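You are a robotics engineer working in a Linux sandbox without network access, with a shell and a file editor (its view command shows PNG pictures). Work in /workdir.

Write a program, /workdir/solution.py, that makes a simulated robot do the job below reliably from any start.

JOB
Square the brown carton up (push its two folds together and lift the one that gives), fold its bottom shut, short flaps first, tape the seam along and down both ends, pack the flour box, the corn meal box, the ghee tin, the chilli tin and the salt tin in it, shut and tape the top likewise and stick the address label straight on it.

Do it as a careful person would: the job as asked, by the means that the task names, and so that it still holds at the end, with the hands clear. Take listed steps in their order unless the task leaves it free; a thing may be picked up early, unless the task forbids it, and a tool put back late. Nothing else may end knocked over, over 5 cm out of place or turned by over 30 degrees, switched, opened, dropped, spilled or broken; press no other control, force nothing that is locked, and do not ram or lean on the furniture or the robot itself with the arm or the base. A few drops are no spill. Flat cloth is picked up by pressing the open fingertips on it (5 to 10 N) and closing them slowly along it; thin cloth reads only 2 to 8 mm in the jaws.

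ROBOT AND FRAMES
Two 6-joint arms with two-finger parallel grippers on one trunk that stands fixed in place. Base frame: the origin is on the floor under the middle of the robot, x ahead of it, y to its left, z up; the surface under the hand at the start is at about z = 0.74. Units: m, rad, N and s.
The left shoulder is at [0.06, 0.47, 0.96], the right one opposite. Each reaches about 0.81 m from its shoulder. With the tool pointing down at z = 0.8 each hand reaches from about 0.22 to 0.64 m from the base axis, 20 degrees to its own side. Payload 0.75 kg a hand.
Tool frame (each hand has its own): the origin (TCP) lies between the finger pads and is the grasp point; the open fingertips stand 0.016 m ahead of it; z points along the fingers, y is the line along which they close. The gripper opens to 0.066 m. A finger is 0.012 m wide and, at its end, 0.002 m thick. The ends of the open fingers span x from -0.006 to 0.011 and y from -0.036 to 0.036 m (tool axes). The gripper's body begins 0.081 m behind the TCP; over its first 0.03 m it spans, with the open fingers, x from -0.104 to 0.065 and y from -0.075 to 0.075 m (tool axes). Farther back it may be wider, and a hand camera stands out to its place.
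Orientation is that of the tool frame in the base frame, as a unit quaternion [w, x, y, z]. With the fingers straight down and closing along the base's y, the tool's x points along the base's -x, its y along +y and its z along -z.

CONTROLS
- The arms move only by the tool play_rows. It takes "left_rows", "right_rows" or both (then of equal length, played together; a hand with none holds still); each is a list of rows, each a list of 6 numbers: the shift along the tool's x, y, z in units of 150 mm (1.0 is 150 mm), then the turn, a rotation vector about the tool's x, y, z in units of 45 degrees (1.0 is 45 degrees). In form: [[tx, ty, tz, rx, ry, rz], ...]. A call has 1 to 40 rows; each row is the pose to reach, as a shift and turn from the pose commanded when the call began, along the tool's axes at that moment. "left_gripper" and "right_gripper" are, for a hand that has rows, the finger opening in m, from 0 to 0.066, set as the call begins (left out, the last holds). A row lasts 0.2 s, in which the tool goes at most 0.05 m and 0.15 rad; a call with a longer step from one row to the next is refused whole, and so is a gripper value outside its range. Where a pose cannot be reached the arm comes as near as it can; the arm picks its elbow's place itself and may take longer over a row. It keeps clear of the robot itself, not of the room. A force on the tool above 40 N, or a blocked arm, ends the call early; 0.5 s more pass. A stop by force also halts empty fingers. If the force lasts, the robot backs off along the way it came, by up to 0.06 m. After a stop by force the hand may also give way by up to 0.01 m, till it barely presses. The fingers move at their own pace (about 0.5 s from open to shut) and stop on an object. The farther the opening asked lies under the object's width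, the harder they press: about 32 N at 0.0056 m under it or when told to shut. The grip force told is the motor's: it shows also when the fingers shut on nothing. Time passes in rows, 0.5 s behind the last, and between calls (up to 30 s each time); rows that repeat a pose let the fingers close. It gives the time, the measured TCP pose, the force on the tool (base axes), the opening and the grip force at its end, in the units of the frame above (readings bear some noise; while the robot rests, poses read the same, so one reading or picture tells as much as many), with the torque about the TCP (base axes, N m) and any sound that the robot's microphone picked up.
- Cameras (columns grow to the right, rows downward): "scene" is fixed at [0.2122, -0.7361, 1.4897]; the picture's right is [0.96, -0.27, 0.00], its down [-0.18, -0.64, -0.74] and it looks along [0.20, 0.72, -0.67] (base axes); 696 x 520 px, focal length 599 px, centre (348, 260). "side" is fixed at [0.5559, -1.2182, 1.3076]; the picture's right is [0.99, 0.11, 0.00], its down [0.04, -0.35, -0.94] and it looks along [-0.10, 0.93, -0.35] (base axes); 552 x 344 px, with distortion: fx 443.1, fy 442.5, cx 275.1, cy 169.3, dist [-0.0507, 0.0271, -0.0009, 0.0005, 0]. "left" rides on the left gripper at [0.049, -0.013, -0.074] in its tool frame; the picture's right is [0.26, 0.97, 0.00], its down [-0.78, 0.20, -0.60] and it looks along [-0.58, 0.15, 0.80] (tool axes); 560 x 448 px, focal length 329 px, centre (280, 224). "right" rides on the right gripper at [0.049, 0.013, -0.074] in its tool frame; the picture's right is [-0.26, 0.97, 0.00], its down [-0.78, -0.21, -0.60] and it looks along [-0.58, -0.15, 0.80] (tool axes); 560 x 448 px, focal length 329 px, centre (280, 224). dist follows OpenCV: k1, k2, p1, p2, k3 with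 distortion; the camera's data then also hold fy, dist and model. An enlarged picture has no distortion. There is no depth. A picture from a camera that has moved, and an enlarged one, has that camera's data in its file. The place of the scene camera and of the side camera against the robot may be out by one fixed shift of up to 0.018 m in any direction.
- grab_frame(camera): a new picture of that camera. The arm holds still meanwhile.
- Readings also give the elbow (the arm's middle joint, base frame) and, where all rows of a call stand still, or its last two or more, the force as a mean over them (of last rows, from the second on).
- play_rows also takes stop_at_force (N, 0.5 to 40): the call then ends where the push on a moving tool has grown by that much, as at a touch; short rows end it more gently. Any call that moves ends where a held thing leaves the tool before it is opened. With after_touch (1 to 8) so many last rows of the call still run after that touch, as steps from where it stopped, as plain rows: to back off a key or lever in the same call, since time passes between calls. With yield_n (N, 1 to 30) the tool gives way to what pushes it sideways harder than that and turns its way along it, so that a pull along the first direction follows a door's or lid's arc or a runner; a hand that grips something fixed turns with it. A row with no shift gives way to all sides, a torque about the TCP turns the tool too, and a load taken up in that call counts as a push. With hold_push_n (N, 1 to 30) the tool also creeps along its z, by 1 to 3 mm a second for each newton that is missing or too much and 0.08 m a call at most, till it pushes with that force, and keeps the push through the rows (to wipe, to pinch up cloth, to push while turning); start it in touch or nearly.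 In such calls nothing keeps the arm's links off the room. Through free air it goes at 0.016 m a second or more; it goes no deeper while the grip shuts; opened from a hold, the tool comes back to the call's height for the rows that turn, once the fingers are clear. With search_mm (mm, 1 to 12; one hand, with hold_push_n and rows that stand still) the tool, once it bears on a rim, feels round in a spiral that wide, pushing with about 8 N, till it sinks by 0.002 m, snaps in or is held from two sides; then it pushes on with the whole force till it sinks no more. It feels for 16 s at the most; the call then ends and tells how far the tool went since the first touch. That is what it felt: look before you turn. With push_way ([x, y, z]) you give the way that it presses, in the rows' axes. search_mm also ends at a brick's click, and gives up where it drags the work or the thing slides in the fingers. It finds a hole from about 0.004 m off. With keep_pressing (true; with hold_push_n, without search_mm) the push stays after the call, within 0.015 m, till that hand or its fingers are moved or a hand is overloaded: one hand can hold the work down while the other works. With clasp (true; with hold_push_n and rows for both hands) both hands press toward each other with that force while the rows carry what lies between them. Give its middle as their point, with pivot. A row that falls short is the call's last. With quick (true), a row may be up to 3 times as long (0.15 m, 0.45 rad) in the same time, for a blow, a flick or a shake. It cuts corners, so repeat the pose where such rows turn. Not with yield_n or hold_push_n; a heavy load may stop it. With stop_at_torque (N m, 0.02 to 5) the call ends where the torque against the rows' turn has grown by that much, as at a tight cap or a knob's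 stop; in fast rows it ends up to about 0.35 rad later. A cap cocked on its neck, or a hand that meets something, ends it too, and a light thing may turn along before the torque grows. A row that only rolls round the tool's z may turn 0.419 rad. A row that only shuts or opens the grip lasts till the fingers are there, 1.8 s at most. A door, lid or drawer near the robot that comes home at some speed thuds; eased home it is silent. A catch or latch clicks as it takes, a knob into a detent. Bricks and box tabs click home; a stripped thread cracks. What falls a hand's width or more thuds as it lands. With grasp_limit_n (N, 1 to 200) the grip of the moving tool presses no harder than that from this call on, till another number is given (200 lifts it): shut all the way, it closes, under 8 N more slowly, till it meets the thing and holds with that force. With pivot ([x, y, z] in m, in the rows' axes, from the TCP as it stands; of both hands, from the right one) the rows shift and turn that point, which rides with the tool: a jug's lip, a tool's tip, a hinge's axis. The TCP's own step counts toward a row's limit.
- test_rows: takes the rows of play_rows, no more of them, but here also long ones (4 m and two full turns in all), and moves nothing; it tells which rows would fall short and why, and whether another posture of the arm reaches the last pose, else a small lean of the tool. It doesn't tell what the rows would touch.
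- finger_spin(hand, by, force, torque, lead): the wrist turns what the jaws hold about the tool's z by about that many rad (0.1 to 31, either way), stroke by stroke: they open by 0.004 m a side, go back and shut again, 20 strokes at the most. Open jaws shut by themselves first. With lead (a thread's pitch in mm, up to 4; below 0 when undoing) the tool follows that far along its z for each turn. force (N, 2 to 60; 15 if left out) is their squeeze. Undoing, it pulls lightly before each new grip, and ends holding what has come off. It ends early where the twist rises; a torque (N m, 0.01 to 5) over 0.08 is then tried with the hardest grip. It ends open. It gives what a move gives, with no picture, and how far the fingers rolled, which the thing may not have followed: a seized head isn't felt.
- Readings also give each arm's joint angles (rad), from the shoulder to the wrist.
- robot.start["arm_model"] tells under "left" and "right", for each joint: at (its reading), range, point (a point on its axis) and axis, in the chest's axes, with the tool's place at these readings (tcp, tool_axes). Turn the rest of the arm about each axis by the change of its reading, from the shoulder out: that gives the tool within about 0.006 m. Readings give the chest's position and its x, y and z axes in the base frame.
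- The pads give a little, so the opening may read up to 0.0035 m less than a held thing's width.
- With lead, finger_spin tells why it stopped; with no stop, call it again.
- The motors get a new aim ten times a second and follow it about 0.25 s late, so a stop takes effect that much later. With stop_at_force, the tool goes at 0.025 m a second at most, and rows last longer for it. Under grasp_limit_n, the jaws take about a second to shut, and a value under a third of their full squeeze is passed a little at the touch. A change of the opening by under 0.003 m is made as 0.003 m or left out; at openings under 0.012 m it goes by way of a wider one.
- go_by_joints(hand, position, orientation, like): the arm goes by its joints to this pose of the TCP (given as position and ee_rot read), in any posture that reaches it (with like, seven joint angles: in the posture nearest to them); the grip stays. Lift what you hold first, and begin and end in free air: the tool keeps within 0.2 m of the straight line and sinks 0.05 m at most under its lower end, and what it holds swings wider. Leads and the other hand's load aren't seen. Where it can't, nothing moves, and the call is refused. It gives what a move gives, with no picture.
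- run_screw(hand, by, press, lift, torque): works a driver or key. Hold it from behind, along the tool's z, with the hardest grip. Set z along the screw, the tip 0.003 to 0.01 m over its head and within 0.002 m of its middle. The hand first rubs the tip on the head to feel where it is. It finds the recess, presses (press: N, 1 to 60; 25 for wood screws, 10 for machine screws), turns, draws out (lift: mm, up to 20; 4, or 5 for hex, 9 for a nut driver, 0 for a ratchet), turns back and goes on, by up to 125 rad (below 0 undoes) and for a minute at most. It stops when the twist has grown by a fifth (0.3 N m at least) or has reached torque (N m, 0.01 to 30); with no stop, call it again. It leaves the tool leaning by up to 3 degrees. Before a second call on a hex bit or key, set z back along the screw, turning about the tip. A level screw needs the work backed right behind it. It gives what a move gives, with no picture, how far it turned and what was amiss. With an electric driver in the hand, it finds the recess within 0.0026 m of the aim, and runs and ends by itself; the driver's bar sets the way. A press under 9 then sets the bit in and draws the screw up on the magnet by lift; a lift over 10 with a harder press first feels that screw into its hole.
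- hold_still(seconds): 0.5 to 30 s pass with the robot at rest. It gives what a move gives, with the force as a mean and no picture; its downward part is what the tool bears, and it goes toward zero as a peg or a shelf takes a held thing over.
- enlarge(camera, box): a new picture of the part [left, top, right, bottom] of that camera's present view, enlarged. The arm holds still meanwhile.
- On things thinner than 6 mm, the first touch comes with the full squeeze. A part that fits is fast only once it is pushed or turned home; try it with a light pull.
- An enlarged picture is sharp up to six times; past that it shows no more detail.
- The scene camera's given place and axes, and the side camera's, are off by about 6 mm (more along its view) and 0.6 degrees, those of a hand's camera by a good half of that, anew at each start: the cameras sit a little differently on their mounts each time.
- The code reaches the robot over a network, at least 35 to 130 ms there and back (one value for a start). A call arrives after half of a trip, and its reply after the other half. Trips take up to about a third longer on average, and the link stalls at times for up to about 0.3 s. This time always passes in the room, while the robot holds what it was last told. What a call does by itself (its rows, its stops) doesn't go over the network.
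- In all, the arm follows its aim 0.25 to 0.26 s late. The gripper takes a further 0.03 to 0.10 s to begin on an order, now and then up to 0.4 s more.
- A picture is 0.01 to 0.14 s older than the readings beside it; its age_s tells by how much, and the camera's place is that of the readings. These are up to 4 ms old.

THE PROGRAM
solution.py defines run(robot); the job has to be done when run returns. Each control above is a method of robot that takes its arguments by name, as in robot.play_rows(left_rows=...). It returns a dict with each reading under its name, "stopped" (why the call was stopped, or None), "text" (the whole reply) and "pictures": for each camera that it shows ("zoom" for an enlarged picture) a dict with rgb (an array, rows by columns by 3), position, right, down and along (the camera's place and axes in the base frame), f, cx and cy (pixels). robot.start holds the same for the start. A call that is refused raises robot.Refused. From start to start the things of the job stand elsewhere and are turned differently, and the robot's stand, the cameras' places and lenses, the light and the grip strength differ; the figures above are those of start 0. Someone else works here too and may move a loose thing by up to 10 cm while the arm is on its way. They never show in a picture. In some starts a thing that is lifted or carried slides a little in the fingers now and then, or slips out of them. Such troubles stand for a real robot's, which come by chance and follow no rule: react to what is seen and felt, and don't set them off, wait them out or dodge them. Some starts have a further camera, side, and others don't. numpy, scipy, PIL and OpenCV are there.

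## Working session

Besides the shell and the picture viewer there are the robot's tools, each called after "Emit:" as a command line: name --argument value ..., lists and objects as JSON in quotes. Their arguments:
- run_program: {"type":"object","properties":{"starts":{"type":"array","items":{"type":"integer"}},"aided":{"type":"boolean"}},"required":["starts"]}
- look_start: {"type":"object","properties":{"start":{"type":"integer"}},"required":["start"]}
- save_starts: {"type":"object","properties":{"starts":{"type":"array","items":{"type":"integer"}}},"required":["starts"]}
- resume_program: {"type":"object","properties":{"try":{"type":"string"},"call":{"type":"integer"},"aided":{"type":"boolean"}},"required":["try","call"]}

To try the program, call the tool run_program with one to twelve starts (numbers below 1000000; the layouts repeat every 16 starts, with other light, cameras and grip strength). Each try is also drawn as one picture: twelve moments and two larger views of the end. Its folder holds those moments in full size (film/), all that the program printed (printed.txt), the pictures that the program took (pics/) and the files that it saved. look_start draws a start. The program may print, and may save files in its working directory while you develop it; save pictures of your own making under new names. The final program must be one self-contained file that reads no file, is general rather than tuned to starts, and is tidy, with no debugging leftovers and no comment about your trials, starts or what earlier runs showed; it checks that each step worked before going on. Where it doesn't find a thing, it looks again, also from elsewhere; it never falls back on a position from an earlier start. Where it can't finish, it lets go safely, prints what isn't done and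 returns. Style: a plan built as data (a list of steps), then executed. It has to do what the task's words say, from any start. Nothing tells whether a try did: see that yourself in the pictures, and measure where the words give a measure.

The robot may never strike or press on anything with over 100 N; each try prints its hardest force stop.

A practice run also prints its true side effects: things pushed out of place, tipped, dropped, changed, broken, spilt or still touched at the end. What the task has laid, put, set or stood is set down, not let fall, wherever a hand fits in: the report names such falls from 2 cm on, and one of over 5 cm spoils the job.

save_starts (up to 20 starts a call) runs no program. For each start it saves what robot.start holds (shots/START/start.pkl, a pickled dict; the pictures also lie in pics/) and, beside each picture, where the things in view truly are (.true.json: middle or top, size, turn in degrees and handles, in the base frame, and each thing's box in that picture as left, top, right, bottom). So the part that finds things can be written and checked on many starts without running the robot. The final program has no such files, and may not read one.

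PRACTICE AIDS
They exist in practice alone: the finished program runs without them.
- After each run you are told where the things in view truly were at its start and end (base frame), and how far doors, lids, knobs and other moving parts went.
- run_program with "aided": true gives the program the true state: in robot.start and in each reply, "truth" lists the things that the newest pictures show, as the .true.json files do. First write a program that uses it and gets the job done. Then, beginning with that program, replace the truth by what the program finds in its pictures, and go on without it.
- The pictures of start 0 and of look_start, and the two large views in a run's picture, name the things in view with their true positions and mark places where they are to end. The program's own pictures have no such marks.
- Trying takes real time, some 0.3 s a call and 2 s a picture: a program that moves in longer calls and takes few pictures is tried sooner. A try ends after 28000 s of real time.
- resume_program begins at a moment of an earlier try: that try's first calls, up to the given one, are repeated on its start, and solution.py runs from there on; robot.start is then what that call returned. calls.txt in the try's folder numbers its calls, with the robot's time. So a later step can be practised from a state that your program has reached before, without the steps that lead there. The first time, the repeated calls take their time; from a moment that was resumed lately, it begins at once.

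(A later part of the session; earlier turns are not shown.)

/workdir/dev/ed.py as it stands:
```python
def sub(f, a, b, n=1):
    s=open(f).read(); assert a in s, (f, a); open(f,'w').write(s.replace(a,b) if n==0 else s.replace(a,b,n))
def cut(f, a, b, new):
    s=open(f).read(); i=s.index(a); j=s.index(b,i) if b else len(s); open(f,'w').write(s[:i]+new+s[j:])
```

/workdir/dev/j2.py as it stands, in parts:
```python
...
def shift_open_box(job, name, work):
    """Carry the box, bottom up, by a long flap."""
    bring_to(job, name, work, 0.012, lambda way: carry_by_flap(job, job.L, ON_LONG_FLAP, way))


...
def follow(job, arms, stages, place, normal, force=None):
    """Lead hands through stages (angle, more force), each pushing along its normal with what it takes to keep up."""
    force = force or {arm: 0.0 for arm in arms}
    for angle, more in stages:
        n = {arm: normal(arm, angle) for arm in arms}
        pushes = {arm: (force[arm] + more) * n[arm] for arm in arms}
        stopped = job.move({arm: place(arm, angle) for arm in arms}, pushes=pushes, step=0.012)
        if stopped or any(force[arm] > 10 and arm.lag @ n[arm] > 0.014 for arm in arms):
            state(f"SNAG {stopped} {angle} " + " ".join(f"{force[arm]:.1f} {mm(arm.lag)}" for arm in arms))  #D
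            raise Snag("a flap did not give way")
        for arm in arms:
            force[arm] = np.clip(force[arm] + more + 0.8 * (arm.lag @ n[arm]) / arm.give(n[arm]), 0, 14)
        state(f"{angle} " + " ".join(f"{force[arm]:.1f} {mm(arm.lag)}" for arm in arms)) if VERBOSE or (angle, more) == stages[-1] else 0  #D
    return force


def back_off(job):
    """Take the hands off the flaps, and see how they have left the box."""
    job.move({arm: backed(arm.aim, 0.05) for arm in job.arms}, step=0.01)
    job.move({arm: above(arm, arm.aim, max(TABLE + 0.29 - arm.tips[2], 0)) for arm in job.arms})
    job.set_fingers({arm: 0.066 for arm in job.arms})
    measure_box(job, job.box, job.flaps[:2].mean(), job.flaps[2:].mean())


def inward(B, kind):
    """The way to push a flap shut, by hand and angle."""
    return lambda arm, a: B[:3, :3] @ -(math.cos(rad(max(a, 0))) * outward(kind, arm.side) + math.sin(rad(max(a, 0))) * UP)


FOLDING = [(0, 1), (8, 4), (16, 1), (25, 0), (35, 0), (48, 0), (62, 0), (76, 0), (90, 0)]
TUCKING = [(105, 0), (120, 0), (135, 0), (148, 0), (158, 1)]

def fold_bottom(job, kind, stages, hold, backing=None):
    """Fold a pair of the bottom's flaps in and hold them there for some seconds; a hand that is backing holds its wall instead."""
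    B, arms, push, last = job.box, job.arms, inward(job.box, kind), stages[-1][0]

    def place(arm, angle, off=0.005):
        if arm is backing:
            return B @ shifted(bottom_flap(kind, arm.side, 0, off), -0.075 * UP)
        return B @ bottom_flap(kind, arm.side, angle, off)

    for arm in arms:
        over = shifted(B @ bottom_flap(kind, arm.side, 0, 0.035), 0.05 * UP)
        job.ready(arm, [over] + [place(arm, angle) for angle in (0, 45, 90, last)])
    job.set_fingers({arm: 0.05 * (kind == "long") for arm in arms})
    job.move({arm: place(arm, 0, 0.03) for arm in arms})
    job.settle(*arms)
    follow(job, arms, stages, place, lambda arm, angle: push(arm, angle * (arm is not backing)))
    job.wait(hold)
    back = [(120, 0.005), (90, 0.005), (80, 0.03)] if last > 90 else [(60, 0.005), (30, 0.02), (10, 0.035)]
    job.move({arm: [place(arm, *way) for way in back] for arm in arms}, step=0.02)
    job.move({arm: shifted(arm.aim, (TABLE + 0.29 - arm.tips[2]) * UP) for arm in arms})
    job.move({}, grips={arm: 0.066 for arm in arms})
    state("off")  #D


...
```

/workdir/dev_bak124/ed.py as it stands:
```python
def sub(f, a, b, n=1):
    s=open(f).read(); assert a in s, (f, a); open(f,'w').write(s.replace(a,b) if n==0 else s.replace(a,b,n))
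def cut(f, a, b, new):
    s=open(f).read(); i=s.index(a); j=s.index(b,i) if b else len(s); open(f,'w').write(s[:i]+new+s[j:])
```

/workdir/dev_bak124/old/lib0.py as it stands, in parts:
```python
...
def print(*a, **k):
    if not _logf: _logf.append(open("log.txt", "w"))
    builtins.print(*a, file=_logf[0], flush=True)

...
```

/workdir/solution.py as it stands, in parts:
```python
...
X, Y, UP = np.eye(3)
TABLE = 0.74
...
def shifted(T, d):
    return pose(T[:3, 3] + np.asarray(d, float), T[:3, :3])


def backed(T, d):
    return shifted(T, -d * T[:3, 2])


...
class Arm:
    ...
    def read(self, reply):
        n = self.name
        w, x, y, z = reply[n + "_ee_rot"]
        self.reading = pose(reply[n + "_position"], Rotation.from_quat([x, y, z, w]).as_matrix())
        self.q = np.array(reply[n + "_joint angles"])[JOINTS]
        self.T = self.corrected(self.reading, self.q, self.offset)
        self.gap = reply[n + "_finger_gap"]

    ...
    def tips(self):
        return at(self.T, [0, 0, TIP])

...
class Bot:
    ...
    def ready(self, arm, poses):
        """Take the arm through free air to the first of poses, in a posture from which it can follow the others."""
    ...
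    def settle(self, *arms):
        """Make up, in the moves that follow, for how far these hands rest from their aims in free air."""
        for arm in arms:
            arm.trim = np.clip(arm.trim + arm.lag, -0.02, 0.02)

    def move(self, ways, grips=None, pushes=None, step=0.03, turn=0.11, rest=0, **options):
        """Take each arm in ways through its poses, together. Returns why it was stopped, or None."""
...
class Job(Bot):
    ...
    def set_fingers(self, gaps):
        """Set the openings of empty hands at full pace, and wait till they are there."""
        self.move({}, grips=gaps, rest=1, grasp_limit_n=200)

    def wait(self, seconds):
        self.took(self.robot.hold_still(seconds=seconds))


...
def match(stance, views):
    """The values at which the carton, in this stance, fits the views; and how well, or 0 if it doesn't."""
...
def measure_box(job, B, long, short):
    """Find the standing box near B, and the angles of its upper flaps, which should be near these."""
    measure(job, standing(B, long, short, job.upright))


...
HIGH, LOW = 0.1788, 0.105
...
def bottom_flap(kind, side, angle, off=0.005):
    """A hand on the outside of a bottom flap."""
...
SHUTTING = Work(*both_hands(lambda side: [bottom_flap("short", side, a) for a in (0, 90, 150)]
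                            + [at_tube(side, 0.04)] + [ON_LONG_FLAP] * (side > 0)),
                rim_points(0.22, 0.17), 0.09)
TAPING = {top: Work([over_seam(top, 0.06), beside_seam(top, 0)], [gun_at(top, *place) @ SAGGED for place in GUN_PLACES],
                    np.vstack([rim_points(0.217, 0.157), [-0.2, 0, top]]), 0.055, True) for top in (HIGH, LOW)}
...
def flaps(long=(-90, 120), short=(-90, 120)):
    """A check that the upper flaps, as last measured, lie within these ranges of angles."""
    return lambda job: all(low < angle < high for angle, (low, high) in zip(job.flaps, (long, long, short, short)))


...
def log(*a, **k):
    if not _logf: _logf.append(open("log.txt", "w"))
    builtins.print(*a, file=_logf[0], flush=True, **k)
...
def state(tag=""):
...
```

```bash
cd /workdir/dev; ./sec 125_start0 5 150 | head -24; echo; ./sec 125_start4 5 150 | head -40;  echo; ./sec 125_start8 6 150 | head -60
```

```text
== 5 fold the bottom's short flaps (call 143, 330 s, view 34)
 VARIANT 2 attempt 0
 route left [ 0.41 -0.51 2.36 -1.9 -0.79 -1.81] [0.56 0.15 1.59 0.51 1.16 0.36]
 0 0.6 [0,1,0] 0.4 [-1,-2,0] Bb=0 C[308,10,867] y-92 t90 Fb=0 L=90 Lb=2 Rb=0 Rt=-0
 8 3.6 [3,3,-2] 2.8 [-2,-4,-1] Bb=0 C[308,15,867] y-91 t90 Fb=0 L=88 Lb=14 Rb=0 Rt=-0
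 16 3.3 [3,4,-1] 2.0 [-2,-4,-2] Bb=0 C[292,15,866] y-82 t90 Fb=-2 L=78 Lb=19 Rb=0 Rt=-0
 25 1.5 [4,5,0] 1.1 [-1,-2,-1] Bb=-1 C[275,15,867] y-72 t90 Fb=-3 L=63 Lb=11 Rb=0 Rt=-0
 35 1.3 [-1,1,0] 0.9 [-2,0,0] Bb=-1 C[278,16,866] y-72 t90 Fb=-3 L=60 Lb=10 Rb=0 Rt=-0
 48 1.2 [-2,0,1] 1.3 [-2,1,2] Bb=-1 C[277,18,866] y-70 t90 Fb=-2 L=54 Lb=6 Rb=0 Rt=-0
 62 1.5 [-3,-1,0] 1.3 [-1,0,2] Bb=-1 C[279,20,866] y-69 t90 Fb=-2 L=50 Lb=6 Rb=0 Rt=-0
 76 1.2 [-2,0,1] 1.2 [0,0,2] Bb=-1 C[281,20,866] y-67 t90 Fb=-2 L=46 Lb=6 Rb=0 Rt=-0
 90 1.2 [-2,-1,0] 0.9 [0,-1,2] Bb=-1 C[279,16,866] y-64 t90 Fb=-3 L=44 Lb=6 Rb=0 Rt=-0
 off Bb=-0 C[266,-12,866] y-60 t90 Fb=-1 L=66 Lb=6 Rb=0 Rt=-0
 measure bottom up [389,7] [90.1 0.5 -1.4 88. 88. -0.1] 0.2 82 views 34
 measure bottom up [346,-5] [118.6 0.3 -3.1 88. 87.9 23. ] 0.7 250 views 34
 measure bottom up [346,-5] [119. 0.5 -3. 7.4 0.3 23.6] 0.93 260 views 34
 box off by [12,0] -1.0
 Bb=-0 C[266,-12,866] y-60 t90 Fb=-1 L=66 Lb=6 Lt=0 Rb=0
 CHECK FAILED fold the bottom's short flaps
 VARIANT 2 attempt 1
 pinch L lag=[-1,2,-1] g=2.5 Bb=-0 Bt=0 C[274,-13,866] y-62 t90 Fb=-1 L=70 Lb=6 Rb=0
 over L lag=[-2,-1,3] g=2.5 Bb=-2 Bt=0 C[318,20,869] y-91 t88 Fb=-1 L=74 Lb=6 Rb=0
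 down L lag=[-5,-1,-1] g=2.5 Bb=-0 Bt=0 C[318,18,868] y-90 t91 Fb=-1 L=74 Lb=6 Rb=0
 measure bottom up [394,-6] [89.2 0.9 -2.6 5.8 -0.3 17.1] 0.93 310 views 36

== 5 fold the bottom's short flaps (call 124, 286 s, view 32)
 VARIANT 2 attempt 0
 0 0.6 [0,1,1] 0.6 [0,-1,-1] Bb=0 C[304,12,866] y-90 t90 Fb=0 L=90 Lb=3 Rb=0 Rt=-0
 8 3.4 [0,4,-2] 3.4 [1,-3,-2] Bb=0 C[304,15,868] y-91 t90 Fb=0 L=90 Lb=14 Rb=0 Rt=-0
 16 3.6 [-1,3,-2] 3.0 [0,-4,-2] Bb=0 C[304,15,867] y-90 t90 Fb=0 L=90 Lb=21 Rb=0 Rt=-0
 25 3.2 [-1,1,-1] 1.9 [0,-3,-2] Bb=0 C[304,14,867] y-90 t90 Fb=0 L=90 Lb=29 Rb=0 Rt=-0
 35 3.1 [-1,1,-1] 0.9 [0,-3,-2] Bb=0 C[304,14,866] y-90 t90 Fb=0 L=90 Lb=37 Rb=0 Rt=-0
 48 3.4 [0,2,-3] 0.4 [0,-1,-1] Bb=0 C[303,14,866] y-90 t90 Fb=0 L=89 Lb=48 Rb=0 Rt=-0
 62 4.0 [0,4,-3] 0.2 [0,-1,0] Bb=0 C[303,14,866] y-90 t90 Fb=0 L=89 Lb=60 Rb=0 Rt=-0
 76 4.1 [1,4,-1] 0.0 [0,0,1] Bb=0 C[303,14,866] y-90 t90 Fb=0 L=89 Lb=74 Rb=0 Rt=-0
 90 4.1 [2,2,0] 0.3 [-1,1,1] Bb=0 C[303,15,868] y-90 t90 Fb=0 L=89 Lb=88 Rb=0 Rt=-0
 off Bb=0 C[302,18,866] y-90 t90 Fb=0 L=89 Lb=49 Lt=-0 Rb=0
 measure bottom up [382,19] [89.8 1.2 -1.3 88. 88. 1.6] 0.86 267 views 32
 box off by [3,3] -0.2
 Bb=0 C[302,18,866] y-90 t90 Fb=0 L=89 Lb=49 Lt=-0 Rb=0 Rt=0

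== 6 fold the bottom's long flaps (call 133, 295 s, view 30)
 VARIANT 3 attempt 0
 pinch L lag=[0,3,2] g=2.5 Bb=0 Bt=0 C[305,4,866] y-88 t90 Fb=0 L=88 Lb=84 Rb=79
 over L lag=[2,2,5] g=2.5 Bb=-2 Bt=0 C[346,-60,868] y-25 t87 Fb=0 L=88 Lb=84 Rb=79
 down L lag=[2,3,2] g=2.5 Bb=0 Bt=0 C[344,-65,867] y-25 t90 Fb=0 L=88 Lb=84 Rb=79
 measure bottom up [379,8] [154.2 1.2 -0.4 88. 87.9 1.5] 0.92 315 views 30
 box off by [-1,5] -0.8
 Bb=0 C[345,-65,866] y-25 t90 Fb=0 Ft=1 L=88 Lb=84 Rb=79
 route left [ 0.33 -0.53 2.37 1.36 0.82 1.25] [ 0.45 0.48 1.2 0.93 1.48 -1.68]
 0 0.9 [1,0,0] 1.2 [0,0,0] Bb=1 Bt=0 C[344,-66,867] y-26 t90 Fb=2 L=88 Lb=84 Rb=79
 8 4.5 [2,2,-2] 5.3 [1,0,0] Bb=11 Bt=0 C[344,-66,866] y-26 t90 Fb=10 L=89 Lb=84 Rb=80
 16 6.0 [-2,-1,-2] 7.3 [1,0,1] Bb=15 C[345,-66,866] y-26 t90 Fb=17 Ft=1 L=90 Lb=84 Rb=80
 25 10.3 [-15,-15,1] 9.8 [0,2,1] Bb=14 Bt=4 C[348,-61,866] y-26 t90 Fb=20 L=89 Lb=84 Rb=80
 SNAG None 35 10.3 [-28,-29,5] 9.8 [0,5,2] Bb=15 Bt=9 C[350,-55,866] y-26 t90 Fb=22 L=89 Lb=84 Rb=81
 STOPPED stopped in row 1 (left hand): the arm was blocked (hand on something outside); the commanded pose is now the m 340.7
 route left [ 0.5 0.49 1.15 0.89 1.41 -1.6 ] [ 0.35 -0.55 2.38 1.35 0.8 1.27]
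 measure bottom up [384,21] [153.5 0.9 8.3 87.9 87.8 0.2] 0.92 341 views 32
 box off by [-1,4] -0.5
 Bb=2 C[351,-51,866] y-26 t90 Fb=8 L=89 Lb=84 Lt=-0 Rb=79
 CHECK FAILED fold the bottom's long flaps
 VARIANT 3 attempt 1
 route left [ 0.35 -0.55 2.38 1.35 0.8 1.27] [ 0.42 0.49 1.18 0.92 1.52 -1.7 ]
 0 0.8 [1,1,1] 0.8 [-1,0,1] Bb=4 C[351,-50,866] y-27 t90 Fb=8 Ft=-0 L=89 Lb=84 Rb=79
 8 3.8 [3,4,1] 3.1 [0,-1,0] Bb=7 C[358,-36,861] y-27 t73 Fb=8 Ft=0 L=88 Lb=84 Rb=79
 16 5.6 [-3,-3,0] 2.4 [-2,0,0] Bb=7 C[361,-38,861] y-27 t73 Fb=8 Ft=2 L=88 Lb=84 Rb=79
 25 8.1 [-8,-8,-1] 2.9 [-3,2,3] Bb=9 C[363,-42,860] y-27 t73 Fb=8 Ft=4 L=89 Lb=84 Rb=79
 35 12.5 [-15,-13,-1] 6.1 [-4,4,5] Bb=14 C[368,-48,859] y-26 t75 Fb=8 Ft=9 L=90 Lb=84 Rb=80
 SNAG None 48 12.5 [-22,-21,-3] 6.1 [-3,4,6] Bb=20 C[371,-53,859] y-26 t78 Fb=8 Ft=13 L=90 Lb=84 Rb=80
 route left [ 0.48 0.5 1.19 0.93 1.46 -1.68] [ 0.27 -0.54 2.38 1.35 0.87 1.24]
 measure bottom up [380,-1] [151.9 7.8 7.5 87.8 87.8 -1.2] 0.92 329 views 34
 box off by [-1,5] -1.1
 Bb=7 C[346,-74,866] y-27 t90 Fb=8 Ft=1 L=90 Lb=83 Rb=79
 CHECK FAILED fold the bottom's long flaps
 VARIANT 3 attempt 2
 route left [ 0.27 -0.54 2.38 1.35 0.87 1.24] [ 0.46 0.54 1.09 0.92 1.53 -1.67]
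 0 0.2 [4,3,1] 1.7 [0,0,1] Bb=7 C[345,-72,866] y-28 t90 Fb=8 Ft=1 L=90 Lb=83 Rb=79
 8 3.6 [3,2,0] 3.0 [0,-2,-1] Bb=16 C[346,-70,866] y-29 t90 Fb=8 Ft=-0 L=90 Lb=83 Rb=79
 16 4.9 [-2,-1,-1] 1.8 [-2,-1,-1] Bb=19 C[346,-70,866] y-28 t90 Fb=8 Ft=-0 L=91 Lb=83 Rb=79
 25 6.5 [-5,-6,0] 5.5 [-3,4,5] Bb=19 C[345,-73,866] y-28 t88 Fb=8 Ft=-0 L=91 Lb=83 Rb=79
 35 10.2 [-14,-14,2] 8.8 [-2,4,5] Bb=19 C[345,-73,866] y-28 t87 Fb=8 Ft=-2 L=91 Lb=84 Rb=79
 SNAG None 48 10.2 [-25,-25,7] 8.8 [-1,4,5] Bb=20 C[344,-74,866] y-28 t89 Fb=8 Ft=2 L=91 Lb=84 Rb=80
 route left [ 0.52 0.55 1.11 0.93 1.47 -1.65] [ 0.39 -0.53 2.37 1.36 0.76 1.27]
 measure bottom up [371,-18] [150.2 8.8 7.3 87.8 87.7 -1. ] 0.9 318 views 36
 box off by [0,5] -0.8
 Bb=8 C[334,-90,866] y-29 t90 Fb=8 Ft=1 L=91 Lb=84 Rb=79
 CHECK FAILED fold the bottom's long flaps
EXC [('carry_out', 2265)] Trouble('it did not come out right')
```

```bash
cd /workdir/dev && python3 - <<'E'
exec(open('ed.py').read())
s=open('j2.py').read()
i=s.index('def fold_bottom(job')
s=s[:i]+'''def fold_bottom(job, kind, stages, hold):
    """Fold a pair of the bottom's flaps in, both at once so that the box stays put, and hold them there for some seconds."""
    B, arms = job.box, job.arms
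    place = lambda arm, angle, off=0.005: B @ bottom_flap(kind, arm.side, angle, off)
    for arm in arms:
        job.ready(arm, [shifted(place(arm, 0, 0.035), 0.05 * UP)] + [place(arm, a) for a in (0, 45, 90, stages[-1][0])])
    job.set_fingers({arm: 0.05 * (kind == "long") for arm in arms})
    job.move({arm: place(arm, 0, 0.03) for arm in arms})
    job.settle(*arms)
    follow(job, arms, stages, place, inward(B, kind))
    job.wait(hold)
    back = [(120, 0.005), (90, 0.005), (80, 0.03)] if kind == "short" else [(60, 0.005), (30, 0.02), (10, 0.035)]
    job.move({arm: [place(arm, *way) for way in back] for arm in arms}, step=0.02)
    job.move({arm: shifted(arm.aim, (TABLE + 0.29 - arm.tips[2]) * UP) for arm in arms})
    job.move({}, grips={arm: 0.066 for arm in arms})
    state("off")  #D


def fold_bottom_short(job):
    """Tuck the short flaps in as far as they go, so that they spring back no higher than level and let the long ones pass."""
    shift_open_box(job, "shutting", SHUTTING)
    fold_bottom(job, "short", FOLDING + TUCKING, 10)
    measure_box(job, job.box, 0, 88)


def fold_bottom_long(job):
    shift = shift_open_box if abs(job.flaps[0]) < 15 else shift_box
    shift(job, "bottom", TAPING[HIGH])
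    fold_bottom(job, "long", FOLDING + [(90, 0)], 6)
    measure_box(job, job.box, 48, 88)
'''
open('j2.py','w').write(s)
sub('j2.py','any(force[arm] > 10 and arm.lag @ n[arm] > 0.014 for arm in arms)','any(force[arm] > 5 and arm.lag @ n[arm] > 0.016 for arm in arms)')
sub('j2.py','job.move({arm: backed(arm.aim, 0.05) for arm in job.arms}, step=0.01)','job.move({arm: backed(arm.T, 0.05) for arm in job.arms}, step=0.015)')
E
cd /workdir/runs; python3 - <<'E'
import re,glob,collections
import numpy as np
out=collections.defaultdict(list)
for f in sorted(glob.glob('1[01][0-9]_*/log.txt')+glob.glob('120_*/log.txt')+glob.glob('125_start109/log.txt')+glob.glob('125_start12/log.txt')):
    step=None
    for l in open(f):
        m=re.match(r'== (\d+) (.*?) \(',l)
        if m: step=m.group(2)
        m=re.match(r'\s+(-?\d+) ((?:\d+\.\d \[[-\d,]+\] ?)+)',l)
        if m:
            for fo,lag in re.findall(r'(\d+\.\d) \[([-\d,]+)\]',m.group(2)):
                out[step].append((np.linalg.norm([int(v) for v in lag.split(',')]),float(fo),int(m.group(1)),f[:12]))
for k,v in out.items():
    print(k,len(v),[(round(x[0]),)+x[1:] for x in sorted(v)[::-1][:4]])
E
cd /workdir/dev; ./fin; diff final_v1.py ../solution.py | head -150
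```

```text
fold the bottom's short flaps 294 [(7, 4.8, 62, '120_start107'), (7, 4.5, 76, '120_start105'), (6, 3.8, 150, '117_start85/'), (6, 4.3, 76, '120_start107')]
fold the bottom's long flaps 420 [(10, 8.2, 90, '116_start56/'), (10, 11.1, 90, '120_start105'), (10, 7.9, 90, '116_start54/'), (9, 11.9, 90, '109_start27/')]
open its top wide 228 [(12, 1.5, -102, '109_start17/'), (10, 2.8, -102, '109_start24/'), (10, 1.0, -102, '114_start20/'), (9, 2.6, -102, '117_start85/')]
fold the top's short flaps 162 [(8, 5.3, 97, '117_start84/'), (8, 3.0, 97, '116_start54/'), (8, 2.5, 97, '114_start40/'), (7, 4.7, 97, '114_start46/')]
fold the top's long flaps 216 [(8, 8.9, 90, '117_start77/'), (8, 6.5, 90, '117_start77/'), (8, 10.4, 90, '117_start84/'), (8, 7.6, 90, '117_start84/')]
2204 lines; longest 136 ; over 140: 0
undefined: []
unused top: [] twice: []
attrs never read: []
suspicious: []
26a27,30
> class Snag(Trouble):
>     """A hand or the tape gun did not run as it should; it can be tried again."""
> 
> 
785a790,793
>     def set_fingers(self, gaps):
>         """Set the openings of empty hands at full pace, and wait till they are there."""
>         self.move({}, grips=gaps, rest=1, grasp_limit_n=200)
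> 
1104c1112,1113
<     job.move({L: shifted(T, 0.02 * UP)}, grips={L: 0})
---
>     job.set_fingers({L: 0})
>     job.move({L: shifted(T, 0.02 * UP)})
1464c1473,1474
<         job.move({arm: hand(arm, F, 0.025) for arm in job.arms}, grips={job.L: 0, job.R: 0})
---
>         job.set_fingers({job.L: 0, job.R: 0})
>         job.move({arm: hand(arm, F, 0.025) for arm in job.arms})
1491c1501,1502
<     job.move({L: left(2, 0.01, 0.015), R: right(2, 0.007, 0.015)}, grips={L: 0.04, R: HOOK})
---
>     job.set_fingers({L: 0.04, R: HOOK})
>     job.move({L: left(2, 0.01, 0.015), R: right(2, 0.007, 0.015)})
1632,1633c1643,1646
<         if job.move({arm: place(arm, angle) for arm in arms}, pushes={arm: (force[arm] + more) * n[arm] for arm in arms}, step=0.012):
<             raise Trouble("a hand was stopped at a flap")
---
>         pushes = {arm: (force[arm] + more) * n[arm] for arm in arms}
>         stopped = job.move({arm: place(arm, angle) for arm in arms}, pushes=pushes, step=0.012)
>         if stopped or any(force[arm] > 5 and arm.lag @ n[arm] > 0.016 for arm in arms):
>             raise Snag("a flap did not give way")
1638a1652,1659
> def back_off(job):
>     """Take the hands off the flaps, and see how they have left the box."""
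>     job.move({arm: backed(arm.T, 0.05) for arm in job.arms}, step=0.015)
>     job.move({arm: above(arm, arm.aim, max(TABLE + 0.29 - arm.tips[2], 0)) for arm in job.arms})
>     job.set_fingers({arm: 0.066 for arm in job.arms})
>     measure_box(job, job.box, job.flaps[:2].mean(), job.flaps[2:].mean())
> 
> 
1644a1666
> TUCKING = [(105, 0), (120, 0), (135, 0), (148, 0), (158, 1)]
1647,1648c1669,1670
< def fold_bottom(job, kind, beyond, hold):
<     """Fold a pair of the bottom's flaps in and on through the angles beyond, and hold them there for some seconds."""
---
> def fold_bottom(job, kind, stages, hold):
>     """Fold a pair of the bottom's flaps in, both at once so that the box stays put, and hold them there for some seconds."""
1652,1653c1674,1676
<         job.ready(arm, [shifted(place(arm, 0, 0.035), 0.05 * UP)] + [place(arm, a) for a in [0, 45, 90] + beyond])
<     job.move({arm: place(arm, 0, 0.03) for arm in arms}, grips={arm: 0.05 * (kind == "long") for arm in arms})
---
>         job.ready(arm, [shifted(place(arm, 0, 0.035), 0.05 * UP)] + [place(arm, a) for a in (0, 45, 90, stages[-1][0])])
>     job.set_fingers({arm: 0.05 * (kind == "long") for arm in arms})
>     job.move({arm: place(arm, 0, 0.03) for arm in arms})
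1655c1678
<     follow(job, arms, FOLDING + [(a, 0) for a in beyond], place, inward(B, kind))
---
>     follow(job, arms, stages, place, inward(B, kind))
1663a1687
>     """Tuck the short flaps in as far as they go, so that they spring back no higher than level and let the long ones pass."""
1665c1689
<     fold_bottom(job, "short", [105, 120, 135, 150], 10)
---
>     fold_bottom(job, "short", FOLDING + TUCKING, 10)
1670,1672c1694,1696
<     if abs(job.flaps[0]) < 15:
<         shift_open_box(job, "bottom", TAPING[HIGH])
<     fold_bottom(job, "long", [90], 6)
---
>     shift = shift_open_box if abs(job.flaps[0]) < 15 else shift_box
>     shift(job, "bottom", TAPING[HIGH])
>     fold_bottom(job, "long", FOLDING + [(90, 0)], 6)
1770,1773d1793
< class Snag(Trouble):
<     """The tape gun did not run as it should."""
< 
< 
1952c1972,1973
<     job.move({arm: place(arm, 0, 0.028) for arm in arms}, grips={arm: 0.05 * (kind == "long") for arm in arms})
---
>     job.set_fingers({arm: 0.05 * (kind == "long") for arm in arms})
>     job.move({arm: place(arm, 0, 0.028) for arm in arms})
2003c2024,2025
<     job.move({arm: place(arm, -56, 0.025) for arm in arms}, grips={arm: gap for arm in arms}, rest=1)
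---
>     job.set_fingers({arm: gap for arm in arms})
>     job.move({arm: place(arm, -56, 0.025) for arm in arms}, rest=1)
2028c2050,2051
<     job.move({L: press(-0.046, 0.052)}, grips={L: 0})
---
>     job.set_fingers({L: 0})
>     job.move({L: press(-0.046, 0.052)})
2162,2164c2185,2190
<         step.act(job)
<         if step.worked(job):
<             return
---
>         try:
>             step.act(job)
>             if step.worked(job):
>                 return
>         except Snag:
>             back_off(job)
```

```bash
cd /workdir/dev && cp ../solution.py final_v2.py
```

```text
(no output)
```

Emit:
run_program --starts '[112,113,114,115,116,117,118,119,120,121,122,123]'

```text
start 112: the program ran to its end; ended at 1421 s after 692 calls; force stops 0; side effects: none; picture: runs/126_start112/film.png
truly, at the start (base frame, m): brown carton middle [0.462, 0.106, 0.742], turned -84.0 degrees; flour box middle [0.452, 0.278, 0.761], turned -101.0 degrees; brown carton inside top [0.418, 0.102, 0.818], turned -84.0 degrees; corn meal box middle [0.575, 0.474, 0.761], turned -98.0 degrees; ghee tin middle [0.455, 0.432, 0.761], turned 67.0 degrees; chilli tin middle [0.633, 0.325, 0.758], turned 168.0 degrees; salt tin middle [0.328, 0.259, 0.758], turned -134.0 degrees; address label middle [0.528, -0.42, 0.815], turned -88.0 degrees; brown carton back bottom flap middle [0.39, -0.052, 0.751], turned to 0.0 degrees (shut 90.0, open 0.0); brown carton right bottom flap middle [0.397, -0.082, 0.744], turned to -0.0 degrees (shut 90.0, open 0.0); brown carton back wall middle [0.478, -0.043, 0.751], turned to 178.0 degrees (shut 90.0, open 0.0); brown carton front bottom flap middle [0.374, 0.097, 0.742], turned to 0.0 degrees (shut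 90.0, open 0.0); brown carton right wall middle [0.482, -0.073, 0.744], turned to 2.0 degrees (shut 90.0, open 0.0); brown carton left bottom flap middle [0.375, 0.127, 0.748], turned to 0.0 degrees (shut 90.0, open 0.0); brown carton left wall middle [0.459, 0.136, 0.748], turned to 2.0 degrees (shut 90.0, open 0.0); brown carton back top flap middle [0.567, -0.033, 0.751], turned to 0.0 degrees (shut 90.0, open 0.0)
truly, at the end (base frame, m): brown carton middle [0.329, -0.038, 0.792], turned 159.0 degrees; flour box middle [0.31, 0.055, 0.768], turned -21.0 degrees; brown carton inside top [0.356, 0.033, 0.748], turned 159.0 degrees; corn meal box middle [0.305, 0.057, 0.81], turned -21.0 degrees; ghee tin middle [0.387, -0.024, 0.768], turned 8.0 degrees; chilli tin middle [0.42, 0.041, 0.765], turned -158.0 degrees; salt tin middle [0.369, 0.03, 0.764], turned -137.0 degrees; address label middle [0.344, 0.002, 0.846], turned -111.0 degrees; red tape gun middle [0.458, -0.229, 0.769], turned 7.0 degrees; brown carton back top flap middle [0.366, 0.071, 0.843], turned to 90.3 degrees (shut 90.0, open 0.0); brown carton back wall middle [0.38, 0.106, 0.792], turned to 91.3 degrees (shut 90.0, open 0.0); brown carton right top flap middle [0.29, 0.059, 0.839], turned to 90.0 degrees (shut 90.0, open 0.0); label feeder middle [0.554, -0.419, 0.777], turned -88.0 degrees; brown carton right wall middle [0.254, 0.072, 0.792], turned to 88.7 degrees (shut 90.0, open 0.0); brown carton front top flap middle [0.342, -0.003, 0.843], turned to 90.3 degrees (shut 90.0, open 0.0); brown carton left top flap middle [0.418, 0.009, 0.839], turned to 90.0 degrees (shut 90.0, open 0.0)
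truly, parts that move: brown carton back bottom flap turns from 90 (shut) to 0 (open) degrees: 0 at the start, -2 to 90.5 on the way, 90 at the end; brown carton right bottom flap turns from 90 (shut) to 0 (open) degrees: -0 at the start, -0 to 149.3 on the way, 89.7 at the end; brown carton back wall turns from 90 (shut) to 0 (open) degrees: 178 at the start, 45 to 178 on the way, 91.3 at the end; brown carton front bottom flap turns from 90 (shut) to 0 (open) degrees: 0 at the start, 0 to 90.4 on the way, 90 at the end; brown carton right wall turns from 90 (shut) to 0 (open) degrees: 2 at the start, 2 to 135 on the way, 88.7 at the end; brown carton left bottom flap turns from 90 (shut) to 0 (open) degrees: 0 at the start, 0 to 149 on the way, 89.7 at the end; brown carton left wall turns from 90 (shut) to 0 (open) degrees: 2 at the start, 2 to 98.4 on the way, 88.7 at the end; brown carton back top flap turns from 90 (shut) to 0 (open) degrees: 0 at the start, -106.4 to 90.3 on the way, 90.3 at the end

start 113: the program ran to its end; ended at 1356 s after 688 calls; force stops 0; side effects: none; picture: runs/126_start113/film.png
truly, at the start (base frame, m): brown carton middle [0.376, 0.085, 0.742], turned -91.0 degrees; flour box middle [0.62, 0.308, 0.761], turned -93.0 degrees; brown carton inside top [0.332, 0.086, 0.818], turned -91.0 degrees; corn meal box middle [0.731, 0.37, 0.761], turned 6.0 degrees; ghee tin middle [0.624, 0.458, 0.761], turned 84.0 degrees; chilli tin middle [0.559, 0.208, 0.758], turned 151.0 degrees; salt tin middle [0.461, 0.404, 0.758], turned -81.0 degrees; address label middle [0.534, -0.435, 0.815], turned -112.0 degrees; brown carton back wall middle [0.375, -0.065, 0.751], turned to 178.0 degrees (shut 90.0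, open 0.0); brown carton back bottom flap middle [0.286, -0.064, 0.751], turned to 0.0 degrees (shut 90.0, open 0.0); brown carton right wall middle [0.374, -0.095, 0.744], turned to 2.0 degrees (shut 90.0, open 0.0); brown carton right bottom flap middle [0.289, -0.094, 0.744], turned to -0.0 degrees (shut 90.0, open 0.0); brown carton back top flap middle [0.463, -0.066, 0.751], turned to 0.0 degrees (shut 90.0, open 0.0); brown carton right top flap middle [0.459, -0.096, 0.744], turned to -0.0 degrees (shut 90.0, open 0.0); brown carton front bottom flap middle [0.287, 0.086, 0.742], turned to 0.0 degrees (shut 90.0, open 0.0); brown carton left wall middle [0.377, 0.115, 0.748], turned to 2.0 degrees (shut 90.0, open 0.0)
truly, at the end (base frame, m): brown carton middle [0.349, -0.044, 0.792], turned 159.0 degrees; flour box middle [0.336, 0.05, 0.768], turned -20.0 degrees; brown carton inside top [0.376, 0.028, 0.748], turned 159.0 degrees; corn meal box middle [0.332, 0.048, 0.81], turned 160.0 degrees; ghee tin middle [0.414, -0.033, 0.768], turned 20.0 degrees; chilli tin middle [0.445, 0.038, 0.765], turned -162.0 degrees; salt tin middle [0.397, 0.026, 0.764], turned -94.0 degrees; address label middle [0.359, 0.001, 0.845], turned -112.0 degrees; brown carton back top flap middle [0.385, 0.066, 0.843], turned to 90.3 degrees (shut 90.0, open 0.0); red tape gun middle [0.484, -0.257, 0.769], turned 3.0 degrees; brown carton back wall middle [0.399, 0.102, 0.792], turned to 92.1 degrees (shut 90.0, open 0.0); brown carton right top flap middle [0.31, 0.055, 0.839], turned to 90.0 degrees (shut 90.0, open 0.0); brown carton right wall middle [0.274, 0.067, 0.792], turned to 87.9 degrees (shut 90.0, open 0.0); label feeder middle [0.558, -0.445, 0.777], turned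 -112.0 degrees; brown carton front top flap middle [0.362, -0.008, 0.843], turned to 90.3 degrees (shut 90.0, open 0.0); brown carton left top flap middle [0.437, 0.004, 0.839], turned to 90.0 degrees (shut 90.0, open 0.0)
truly, parts that move: brown carton back wall turns from 90 (shut) to 0 (open) degrees: 178 at the start, 45 to 178 on the way, 92.1 at the end; brown carton back bottom flap turns from 90 (shut) to 0 (open) degrees: 0 at the start, -2.1 to 90.3 on the way, 90 at the end; brown carton right wall turns from 90 (shut) to 0 (open) degrees: 2 at the start, 2 to 135 on the way, 87.9 at the end; brown carton right bottom flap turns from 90 (shut) to 0 (open) degrees: -0 at the start, -0 to 148.8 on the way, 89.7 at the end; brown carton back top flap turns from 90 (shut) to 0 (open) degrees: 0 at the start, -104.5 to 90.3 on the way, 90.3 at the end; brown carton right top flap turns from 90 (shut) to 0 (open) degrees: -0 at the start, -101.6 to 95.3 on the way, 90 at the end; brown carton front bottom flap turns from 90 (shut) to 0 (open) degrees: 0 at the start, 0 to 90.3 on the way, 90 at the end; brown carton left wall turns from 90 (shut) to 0 (open) degrees: 2 at the start, 2 to 97.4 on the way, 87.9 at the end

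start 114: the program ran to its end; ended at 1404 s after 693 calls; force stops 0; side effects: none; picture: runs/126_start114/film.png
truly, at the start (base frame, m): brown carton middle [0.37, 0.205, 0.742], turned -90.0 degrees; flour box middle [0.495, 0.374, 0.761], turned 74.0 degrees; brown carton inside top [0.325, 0.205, 0.818], turned -90.0 degrees; corn meal box middle [0.442, 0.542, 0.761], turned -91.0 degrees; ghee tin middle [0.342, 0.431, 0.761], turned 68.0 degrees; chilli tin middle [0.23, 0.383, 0.758], turned -97.0 degrees; salt tin middle [0.267, 0.513, 0.758], turned -13.0 degrees; address label middle [0.475, -0.31, 0.815], turned -90.0 degrees; brown carton back wall middle [0.37, 0.055, 0.751], turned to 178.0 degrees (shut 90.0, open 0.0); brown carton right wall middle [0.37, 0.025, 0.744], turned to 2.0 degrees (shut 90.0, open 0.0); brown carton back bottom flap middle [0.281, 0.055, 0.751], turned to 0.0 degrees (shut 90.0, open 0.0); brown carton back top flap middle [0.459, 0.055, 0.751], turned to 0.0 degrees (shut 90.0, open 0.0); red tape gun middle [0.384, -0.151, 0.769], turned 10.0 degrees; brown carton left wall middle [0.37, 0.235, 0.748], turned to 2.0 degrees (shut 90.0, open 0.0); brown carton front bottom flap middle [0.281, 0.205, 0.742], turned to 0.0 degrees (shut 90.0, open 0.0); brown carton left bottom flap middle [0.285, 0.235, 0.748], turned to 0.0 degrees (shut 90.0, open 0.0)
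truly, at the end (base frame, m): brown carton middle [0.333, -0.029, 0.792], turned 166.0 degrees; flour box middle [0.298, 0.064, 0.81], turned 166.0 degrees; brown carton inside top [0.353, 0.045, 0.748], turned 166.0 degrees; corn meal box middle [0.303, 0.061, 0.768], turned -14.0 degrees; ghee tin middle [0.402, -0.014, 0.768], turned 13.0 degrees; chilli tin middle [0.419, 0.063, 0.765], turned -51.0 degrees; salt tin middle [0.366, 0.045, 0.764], turned -40.0 degrees; address label middle [0.342, 0.012, 0.845], turned -106.0 degrees; label feeder middle [0.501, -0.31, 0.777], turned -90.0 degrees; brown carton back top flap middle [0.361, 0.083, 0.843], turned to 90.2 degrees (shut 90.0, open 0.0); brown carton back wall middle [0.37, 0.12, 0.792], turned to 90.7 degrees (shut 90.0, open 0.0); red tape gun middle [0.382, -0.152, 0.769], turned 10.0 degrees; brown carton right top flap middle [0.285, 0.063, 0.839], turned to 89.9 degrees (shut 90.0, open 0.0); brown carton right wall middle [0.248, 0.072, 0.792], turned to 89.3 degrees (shut 90.0, open 0.0); brown carton left top flap middle [0.418, 0.028, 0.839], turned to 89.9 degrees (shut 90.0, open 0.0); brown carton front top flap middle [0.343, 0.008, 0.843], turned to 90.2 degrees (shut 90.0, open 0.0)
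truly, parts that move: brown carton back wall turns from 90 (shut) to 0 (open) degrees: 178 at the start, 45 to 178 on the way, 90.7 at the end; brown carton right wall turns from 90 (shut) to 0 (open) degrees: 2 at the start, 2 to 135 on the way, 89.3 at the end; brown carton back bottom flap turns from 90 (shut) to 0 (open) degrees: 0 at the start, -1.9 to 90.6 on the way, 90 at the end; brown carton back top flap turns from 90 (shut) to 0 (open) degrees: 0 at the start, -103.6 to 90.3 on the way, 90.2 at the end; brown carton left wall turns from 90 (shut) to 0 (open) degrees: 2 at the start, 2 to 95.6 on the way, 89.3 at the end; brown carton front bottom flap turns from 90 (shut) to 0 (open) degrees: 0 at the start, 0 to 90.6 on the way, 90 at the end; brown carton left bottom flap turns from 90 (shut) to 0 (open) degrees: 0 at the start, 0 to 149.3 on the way, 89.7 at the end; brown carton left top flap turns from 90 (shut) to 0 (open) degrees: 0 at the start, -102.5 to 129.8 on the way, 89.9 at the end

start 115: the program ran to its end; ended at 1317 s after 651 calls; force stops 0; side effects: none; picture: runs/126_start115/film.png
truly, at the start (base frame, m): brown carton middle [0.369, 0.206, 0.742], turned -80.0 degrees; flour box middle [0.594, 0.34, 0.761], turned 102.0 degrees; brown carton inside top [0.325, 0.199, 0.818], turned -80.0 degrees; corn meal box middle [0.336, 0.544, 0.761], turned 82.0 degrees; ghee tin middle [0.607, 0.475, 0.761], turned -56.0 degrees; chilli tin middle [0.525, 0.427, 0.758], turned 84.0 degrees; salt tin middle [0.285, 0.375, 0.758], turned -155.0 degrees; address label middle [0.431, -0.408, 0.815], turned -61.0 degrees; brown carton back bottom flap middle [0.307, 0.044, 0.751], turned to 0.0 degrees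 (shut 90.0, open 0.0); brown carton back wall middle [0.394, 0.059, 0.751], turned to 178.0 degrees (shut 90.0, open 0.0); brown carton front bottom flap middle [0.282, 0.192, 0.742], turned to 0.0 degrees (shut 90.0, open 0.0); brown carton back top flap middle [0.482, 0.074, 0.751], turned to 0.0 degrees (shut 90.0, open 0.0); brown carton left bottom flap middle [0.28, 0.222, 0.748], turned to 0.0 degrees (shut 90.0, open 0.0); brown carton left wall middle [0.364, 0.236, 0.748], turned to 2.0 degrees (shut 90.0, open 0.0); red tape gun middle [0.425, -0.199, 0.769], turned 0.0 degrees; brown carton front top flap middle [0.457, 0.221, 0.742], turned to 0.0 degrees (shut 90.0, open 0.0)
truly, at the end (base frame, m): brown carton middle [0.344, -0.043, 0.792], turned 160.0 degrees; flour box middle [0.324, 0.049, 0.81], turned 161.0 degrees; brown carton inside top [0.37, 0.029, 0.748], turned 160.0 degrees; corn meal box middle [0.324, 0.048, 0.768], turned 161.0 degrees; ghee tin middle [0.408, -0.032, 0.768], turned -124.0 degrees; salt tin middle [0.386, 0.026, 0.764], turned -153.0 degrees; address label middle [0.359, -0.001, 0.845], turned -109.0 degrees; label feeder middle [0.454, -0.395, 0.777], turned -61.0 degrees; red tape gun middle [0.425, -0.197, 0.769], turned 1.0 degrees; brown carton back top flap middle [0.382, 0.066, 0.843], turned to 90.3 degrees (shut 90.0, open 0.0); brown carton back wall middle [0.395, 0.102, 0.792], turned to 90.7 degrees (shut 90.0, open 0.0); brown carton right top flap middle [0.305, 0.053, 0.839], turned to 90.0 degrees (shut 90.0, open 0.0); brown carton right wall middle [0.269, 0.065, 0.792], turned to 89.3 degrees (shut 90.0, open 0.0); brown carton front top flap middle [0.357, -0.007, 0.843], turned to 90.3 degrees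 (shut 90.0, open 0.0); brown carton left top flap middle [0.434, 0.006, 0.839], turned to 90.0 degrees (shut 90.0, open 0.0); brown carton back bottom flap middle [0.382, 0.066, 0.742], turned to 90.0 degrees (shut 90.0, open 0.0)
truly, parts that move: brown carton back bottom flap turns from 90 (shut) to 0 (open) degrees: 0 at the start, -2 to 90.6 on the way, 90 at the end; brown carton back wall turns from 90 (shut) to 0 (open) degrees: 178 at the start, 45 to 178 on the way, 90.7 at the end; brown carton front bottom flap turns from 90 (shut) to 0 (open) degrees: 0 at the start, 0 to 90.6 on the way, 90 at the end; brown carton back top flap turns from 90 (shut) to 0 (open) degrees: 0 at the start, -106.2 to 90.3 on the way, 90.3 at the end; brown carton left bottom flap turns from 90 (shut) to 0 (open) degrees: 0 at the start, 0 to 149.3 on the way, 89.7 at the end; brown carton left wall turns from 90 (shut) to 0 (open) degrees: 2 at the start, 2 to 98.3 on the way, 89.3 at the end; brown carton front top flap turns from 90 (shut) to 0 (open) degrees: 0 at the start, -103.8 to 90.3 on the way, 90.3 at the end; brown carton left top flap turns from 90 (shut) to 0 (open) degrees: 0 at the start, -101.9 to 128 on the way, 90 at the end

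start 116: the program ran to its end; ended at 1509 s after 735 calls; force stops 0; side effects: none; picture: runs/126_start116/film.png
truly, at the start (base frame, m): brown carton middle [0.47, 0.155, 0.742], turned -90.0 degrees; flour box middle [0.654, 0.399, 0.761], turned -104.0 degrees; brown carton inside top [0.425, 0.155, 0.818], turned -90.0 degrees; corn meal box middle [0.58, 0.515, 0.761], turned 138.0 degrees; ghee tin middle [0.398, 0.312, 0.761], turned 114.0 degrees; chilli tin middle [0.397, 0.517, 0.758], turned 169.0 degrees; salt tin middle [0.622, 0.294, 0.758], turned -123.0 degrees; address label middle [0.575, -0.36, 0.815], turned -90.0 degrees; brown carton back bottom flap middle [0.381, 0.005, 0.751], turned to 0.0 degrees (shut 90.0, open 0.0); brown carton right bottom flap middle [0.385, -0.025, 0.744], turned to -0.0 degrees (shut 90.0, open 0.0); brown carton front bottom flap middle [0.381, 0.155, 0.742], turned to 0.0 degrees (shut 90.0, open 0.0); brown carton back wall middle [0.47, 0.005, 0.751], turned to 178.0 degrees (shut 90.0, open 0.0); brown carton left bottom flap middle [0.385, 0.185, 0.748], turned to 0.0 degrees (shut 90.0, open 0.0); brown carton right wall middle [0.47, -0.025, 0.744], turned to 2.0 degrees (shut 90.0, open 0.0); brown carton left wall middle [0.47, 0.185, 0.748], turned to 2.0 degrees (shut 90.0, open 0.0); brown carton back top flap middle [0.559, 0.005, 0.751], turned to 0.0 degrees (shut 90.0, open 0.0)
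truly, at the end (base frame, m): brown carton middle [0.328, -0.04, 0.792], turned 160.0 degrees; flour box middle [0.308, 0.053, 0.81], turned -19.0 degrees; brown carton inside top [0.355, 0.032, 0.748], turned 160.0 degrees; corn meal box middle [0.305, 0.052, 0.768], turned 161.0 degrees; ghee tin middle [0.393, -0.023, 0.768], turned 75.0 degrees; chilli tin middle [0.427, 0.04, 0.765], turned -179.0 degrees; salt tin middle [0.369, 0.03, 0.764], turned -127.0 degrees; address label middle [0.338, 0.001, 0.845], turned -110.0 degrees; brown carton back top flap middle [0.363, 0.07, 0.843], turned to 90.2 degrees (shut 90.0, open 0.0); brown carton back wall middle [0.377, 0.106, 0.792], turned to 91.9 degrees (shut 90.0, open 0.0); brown carton right top flap middle [0.288, 0.057, 0.839], turned to 89.9 degrees (shut 90.0, open 0.0); red tape gun middle [0.486, -0.2, 0.769], turned 10.0 degrees; brown carton right wall middle [0.252, 0.07, 0.792], turned to 88.1 degrees (shut 90.0, open 0.0); brown carton front top flap middle [0.341, -0.004, 0.843], turned to 90.2 degrees (shut 90.0, open 0.0); label feeder middle [0.601, -0.36, 0.777], turned -90.0 degrees; brown carton left top flap middle [0.417, 0.008, 0.839], turned to 89.9 degrees (shut 90.0, open 0.0)
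truly, parts that move: brown carton back bottom flap turns from 90 (shut) to 0 (open) degrees: 0 at the start, -1.9 to 90.4 on the way, 90 at the end; brown carton right bottom flap turns from 90 (shut) to 0 (open) degrees: -0 at the start, -0 to 149.6 on the way, 89.7 at the end; brown carton front bottom flap turns from 90 (shut) to 0 (open) degrees: 0 at the start, 0 to 90.4 on the way, 90 at the end; brown carton back wall turns from 90 (shut) to 0 (open) degrees: 178 at the start, 45 to 178 on the way, 91.9 at the end; brown carton left bottom flap turns from 90 (shut) to 0 (open) degrees: 0 at the start, 0 to 149.6 on the way, 89.7 at the end; brown carton right wall turns from 90 (shut) to 0 (open) degrees: 2 at the start, 2 to 135 on the way, 88.1 at the end; brown carton left wall turns from 90 (shut) to 0 (open) degrees: 2 at the start, 2 to 98 on the way, 88.1 at the end; brown carton back top flap turns from 90 (shut) to 0 (open) degrees: 0 at the start, -105.8 to 90.3 on the way, 90.2 at the end

start 117: the program ran to its end; ended at 1443 s after 704 calls; force stops 0; side effects: none; picture: runs/126_start117/film.png
truly, at the start (base frame, m): brown carton middle [0.47, 0.105, 0.742], turned -90.0 degrees; flour box middle [0.597, 0.292, 0.761], turned 114.0 degrees; brown carton inside top [0.425, 0.105, 0.818], turned -90.0 degrees; corn meal box middle [0.585, 0.402, 0.761], turned -109.0 degrees; ghee tin middle [0.396, 0.262, 0.761], turned -10.0 degrees; chilli tin middle [0.403, 0.452, 0.758], turned -39.0 degrees; salt tin middle [0.329, 0.366, 0.758], turned 108.0 degrees; address label middle [0.575, -0.41, 0.815], turned -90.0 degrees; brown carton back bottom flap middle [0.381, -0.045, 0.751], turned to 0.0 degrees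 (shut 90.0, open 0.0); brown carton right bottom flap middle [0.385, -0.075, 0.744], turned to -0.0 degrees (shut 90.0, open 0.0); brown carton front bottom flap middle [0.381, 0.105, 0.742], turned to 0.0 degrees (shut 90.0, open 0.0); brown carton left bottom flap middle [0.385, 0.135, 0.748], turned to 0.0 degrees (shut 90.0, open 0.0); brown carton back wall middle [0.47, -0.045, 0.751], turned to 178.0 degrees (shut 90.0, open 0.0); brown carton left wall middle [0.47, 0.135, 0.748], turned to 2.0 degrees (shut 90.0, open 0.0); brown carton back top flap middle [0.559, -0.045, 0.751], turned to 0.0 degrees (shut 90.0, open 0.0); brown carton front top flap middle [0.559, 0.105, 0.742], turned to 0.0 degrees (shut 90.0, open 0.0)
truly, at the end (base frame, m): brown carton middle [0.342, -0.045, 0.792], turned 160.0 degrees; flour box middle [0.321, 0.046, 0.768], turned 161.0 degrees; brown carton inside top [0.368, 0.028, 0.748], turned 160.0 degrees; corn meal box middle [0.322, 0.049, 0.81], turned -19.0 degrees; ghee tin middle [0.403, -0.032, 0.768], turned -61.0 degrees; chilli tin middle [0.435, 0.037, 0.765], turned -17.0 degrees; salt tin middle [0.38, 0.028, 0.764], turned 110.0 degrees; address label middle [0.355, 0.0, 0.845], turned -110.0 degrees; brown carton back top flap middle [0.375, 0.066, 0.843], turned to 90.3 degrees (shut 90.0, open 0.0); brown carton back wall middle [0.388, 0.102, 0.792], turned to 92.6 degrees (shut 90.0, open 0.0); brown carton right top flap middle [0.301, 0.054, 0.839], turned to 90.0 degrees (shut 90.0, open 0.0); red tape gun middle [0.492, -0.247, 0.769], turned 10.0 degrees; brown carton right wall middle [0.264, 0.065, 0.792], turned to 87.4 degrees (shut 90.0, open 0.0); brown carton front top flap middle [0.355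, -0.009, 0.843], turned to 90.3 degrees (shut 90.0, open 0.0); label feeder middle [0.601, -0.41, 0.777], turned -90.0 degrees; brown carton left top flap middle [0.429, 0.004, 0.839], turned to 90.0 degrees (shut 90.0, open 0.0)
truly, parts that move: brown carton back bottom flap turns from 90 (shut) to 0 (open) degrees: 0 at the start, -2 to 90.3 on the way, 90 at the end; brown carton right bottom flap turns from 90 (shut) to 0 (open) degrees: -0 at the start, -0 to 149.7 on the way, 89.7 at the end; brown carton front bottom flap turns from 90 (shut) to 0 (open) degrees: 0 at the start, 0 to 90.3 on the way, 90 at the end; brown carton left bottom flap turns from 90 (shut) to 0 (open) degrees: 0 at the start, 0 to 149.4 on the way, 89.7 at the end; brown carton back wall turns from 90 (shut) to 0 (open) degrees: 178 at the start, 45 to 178 on the way, 92.6 at the end; brown carton left wall turns from 90 (shut) to 0 (open) degrees: 2 at the start, 2 to 99 on the way, 87.4 at the end; brown carton back top flap turns from 90 (shut) to 0 (open) degrees: 0 at the start, -103.5 to 90.3 on the way, 90.3 at the end; brown carton front top flap turns from 90 (shut) to 0 (open) degrees: 0 at the start, -105.1 to 90.3 on the way, 90.3 at the end

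start 118: the program ran to its end; ended at 1456 s after 720 calls; force stops 0; side effects: none; picture: runs/126_start118/film.png
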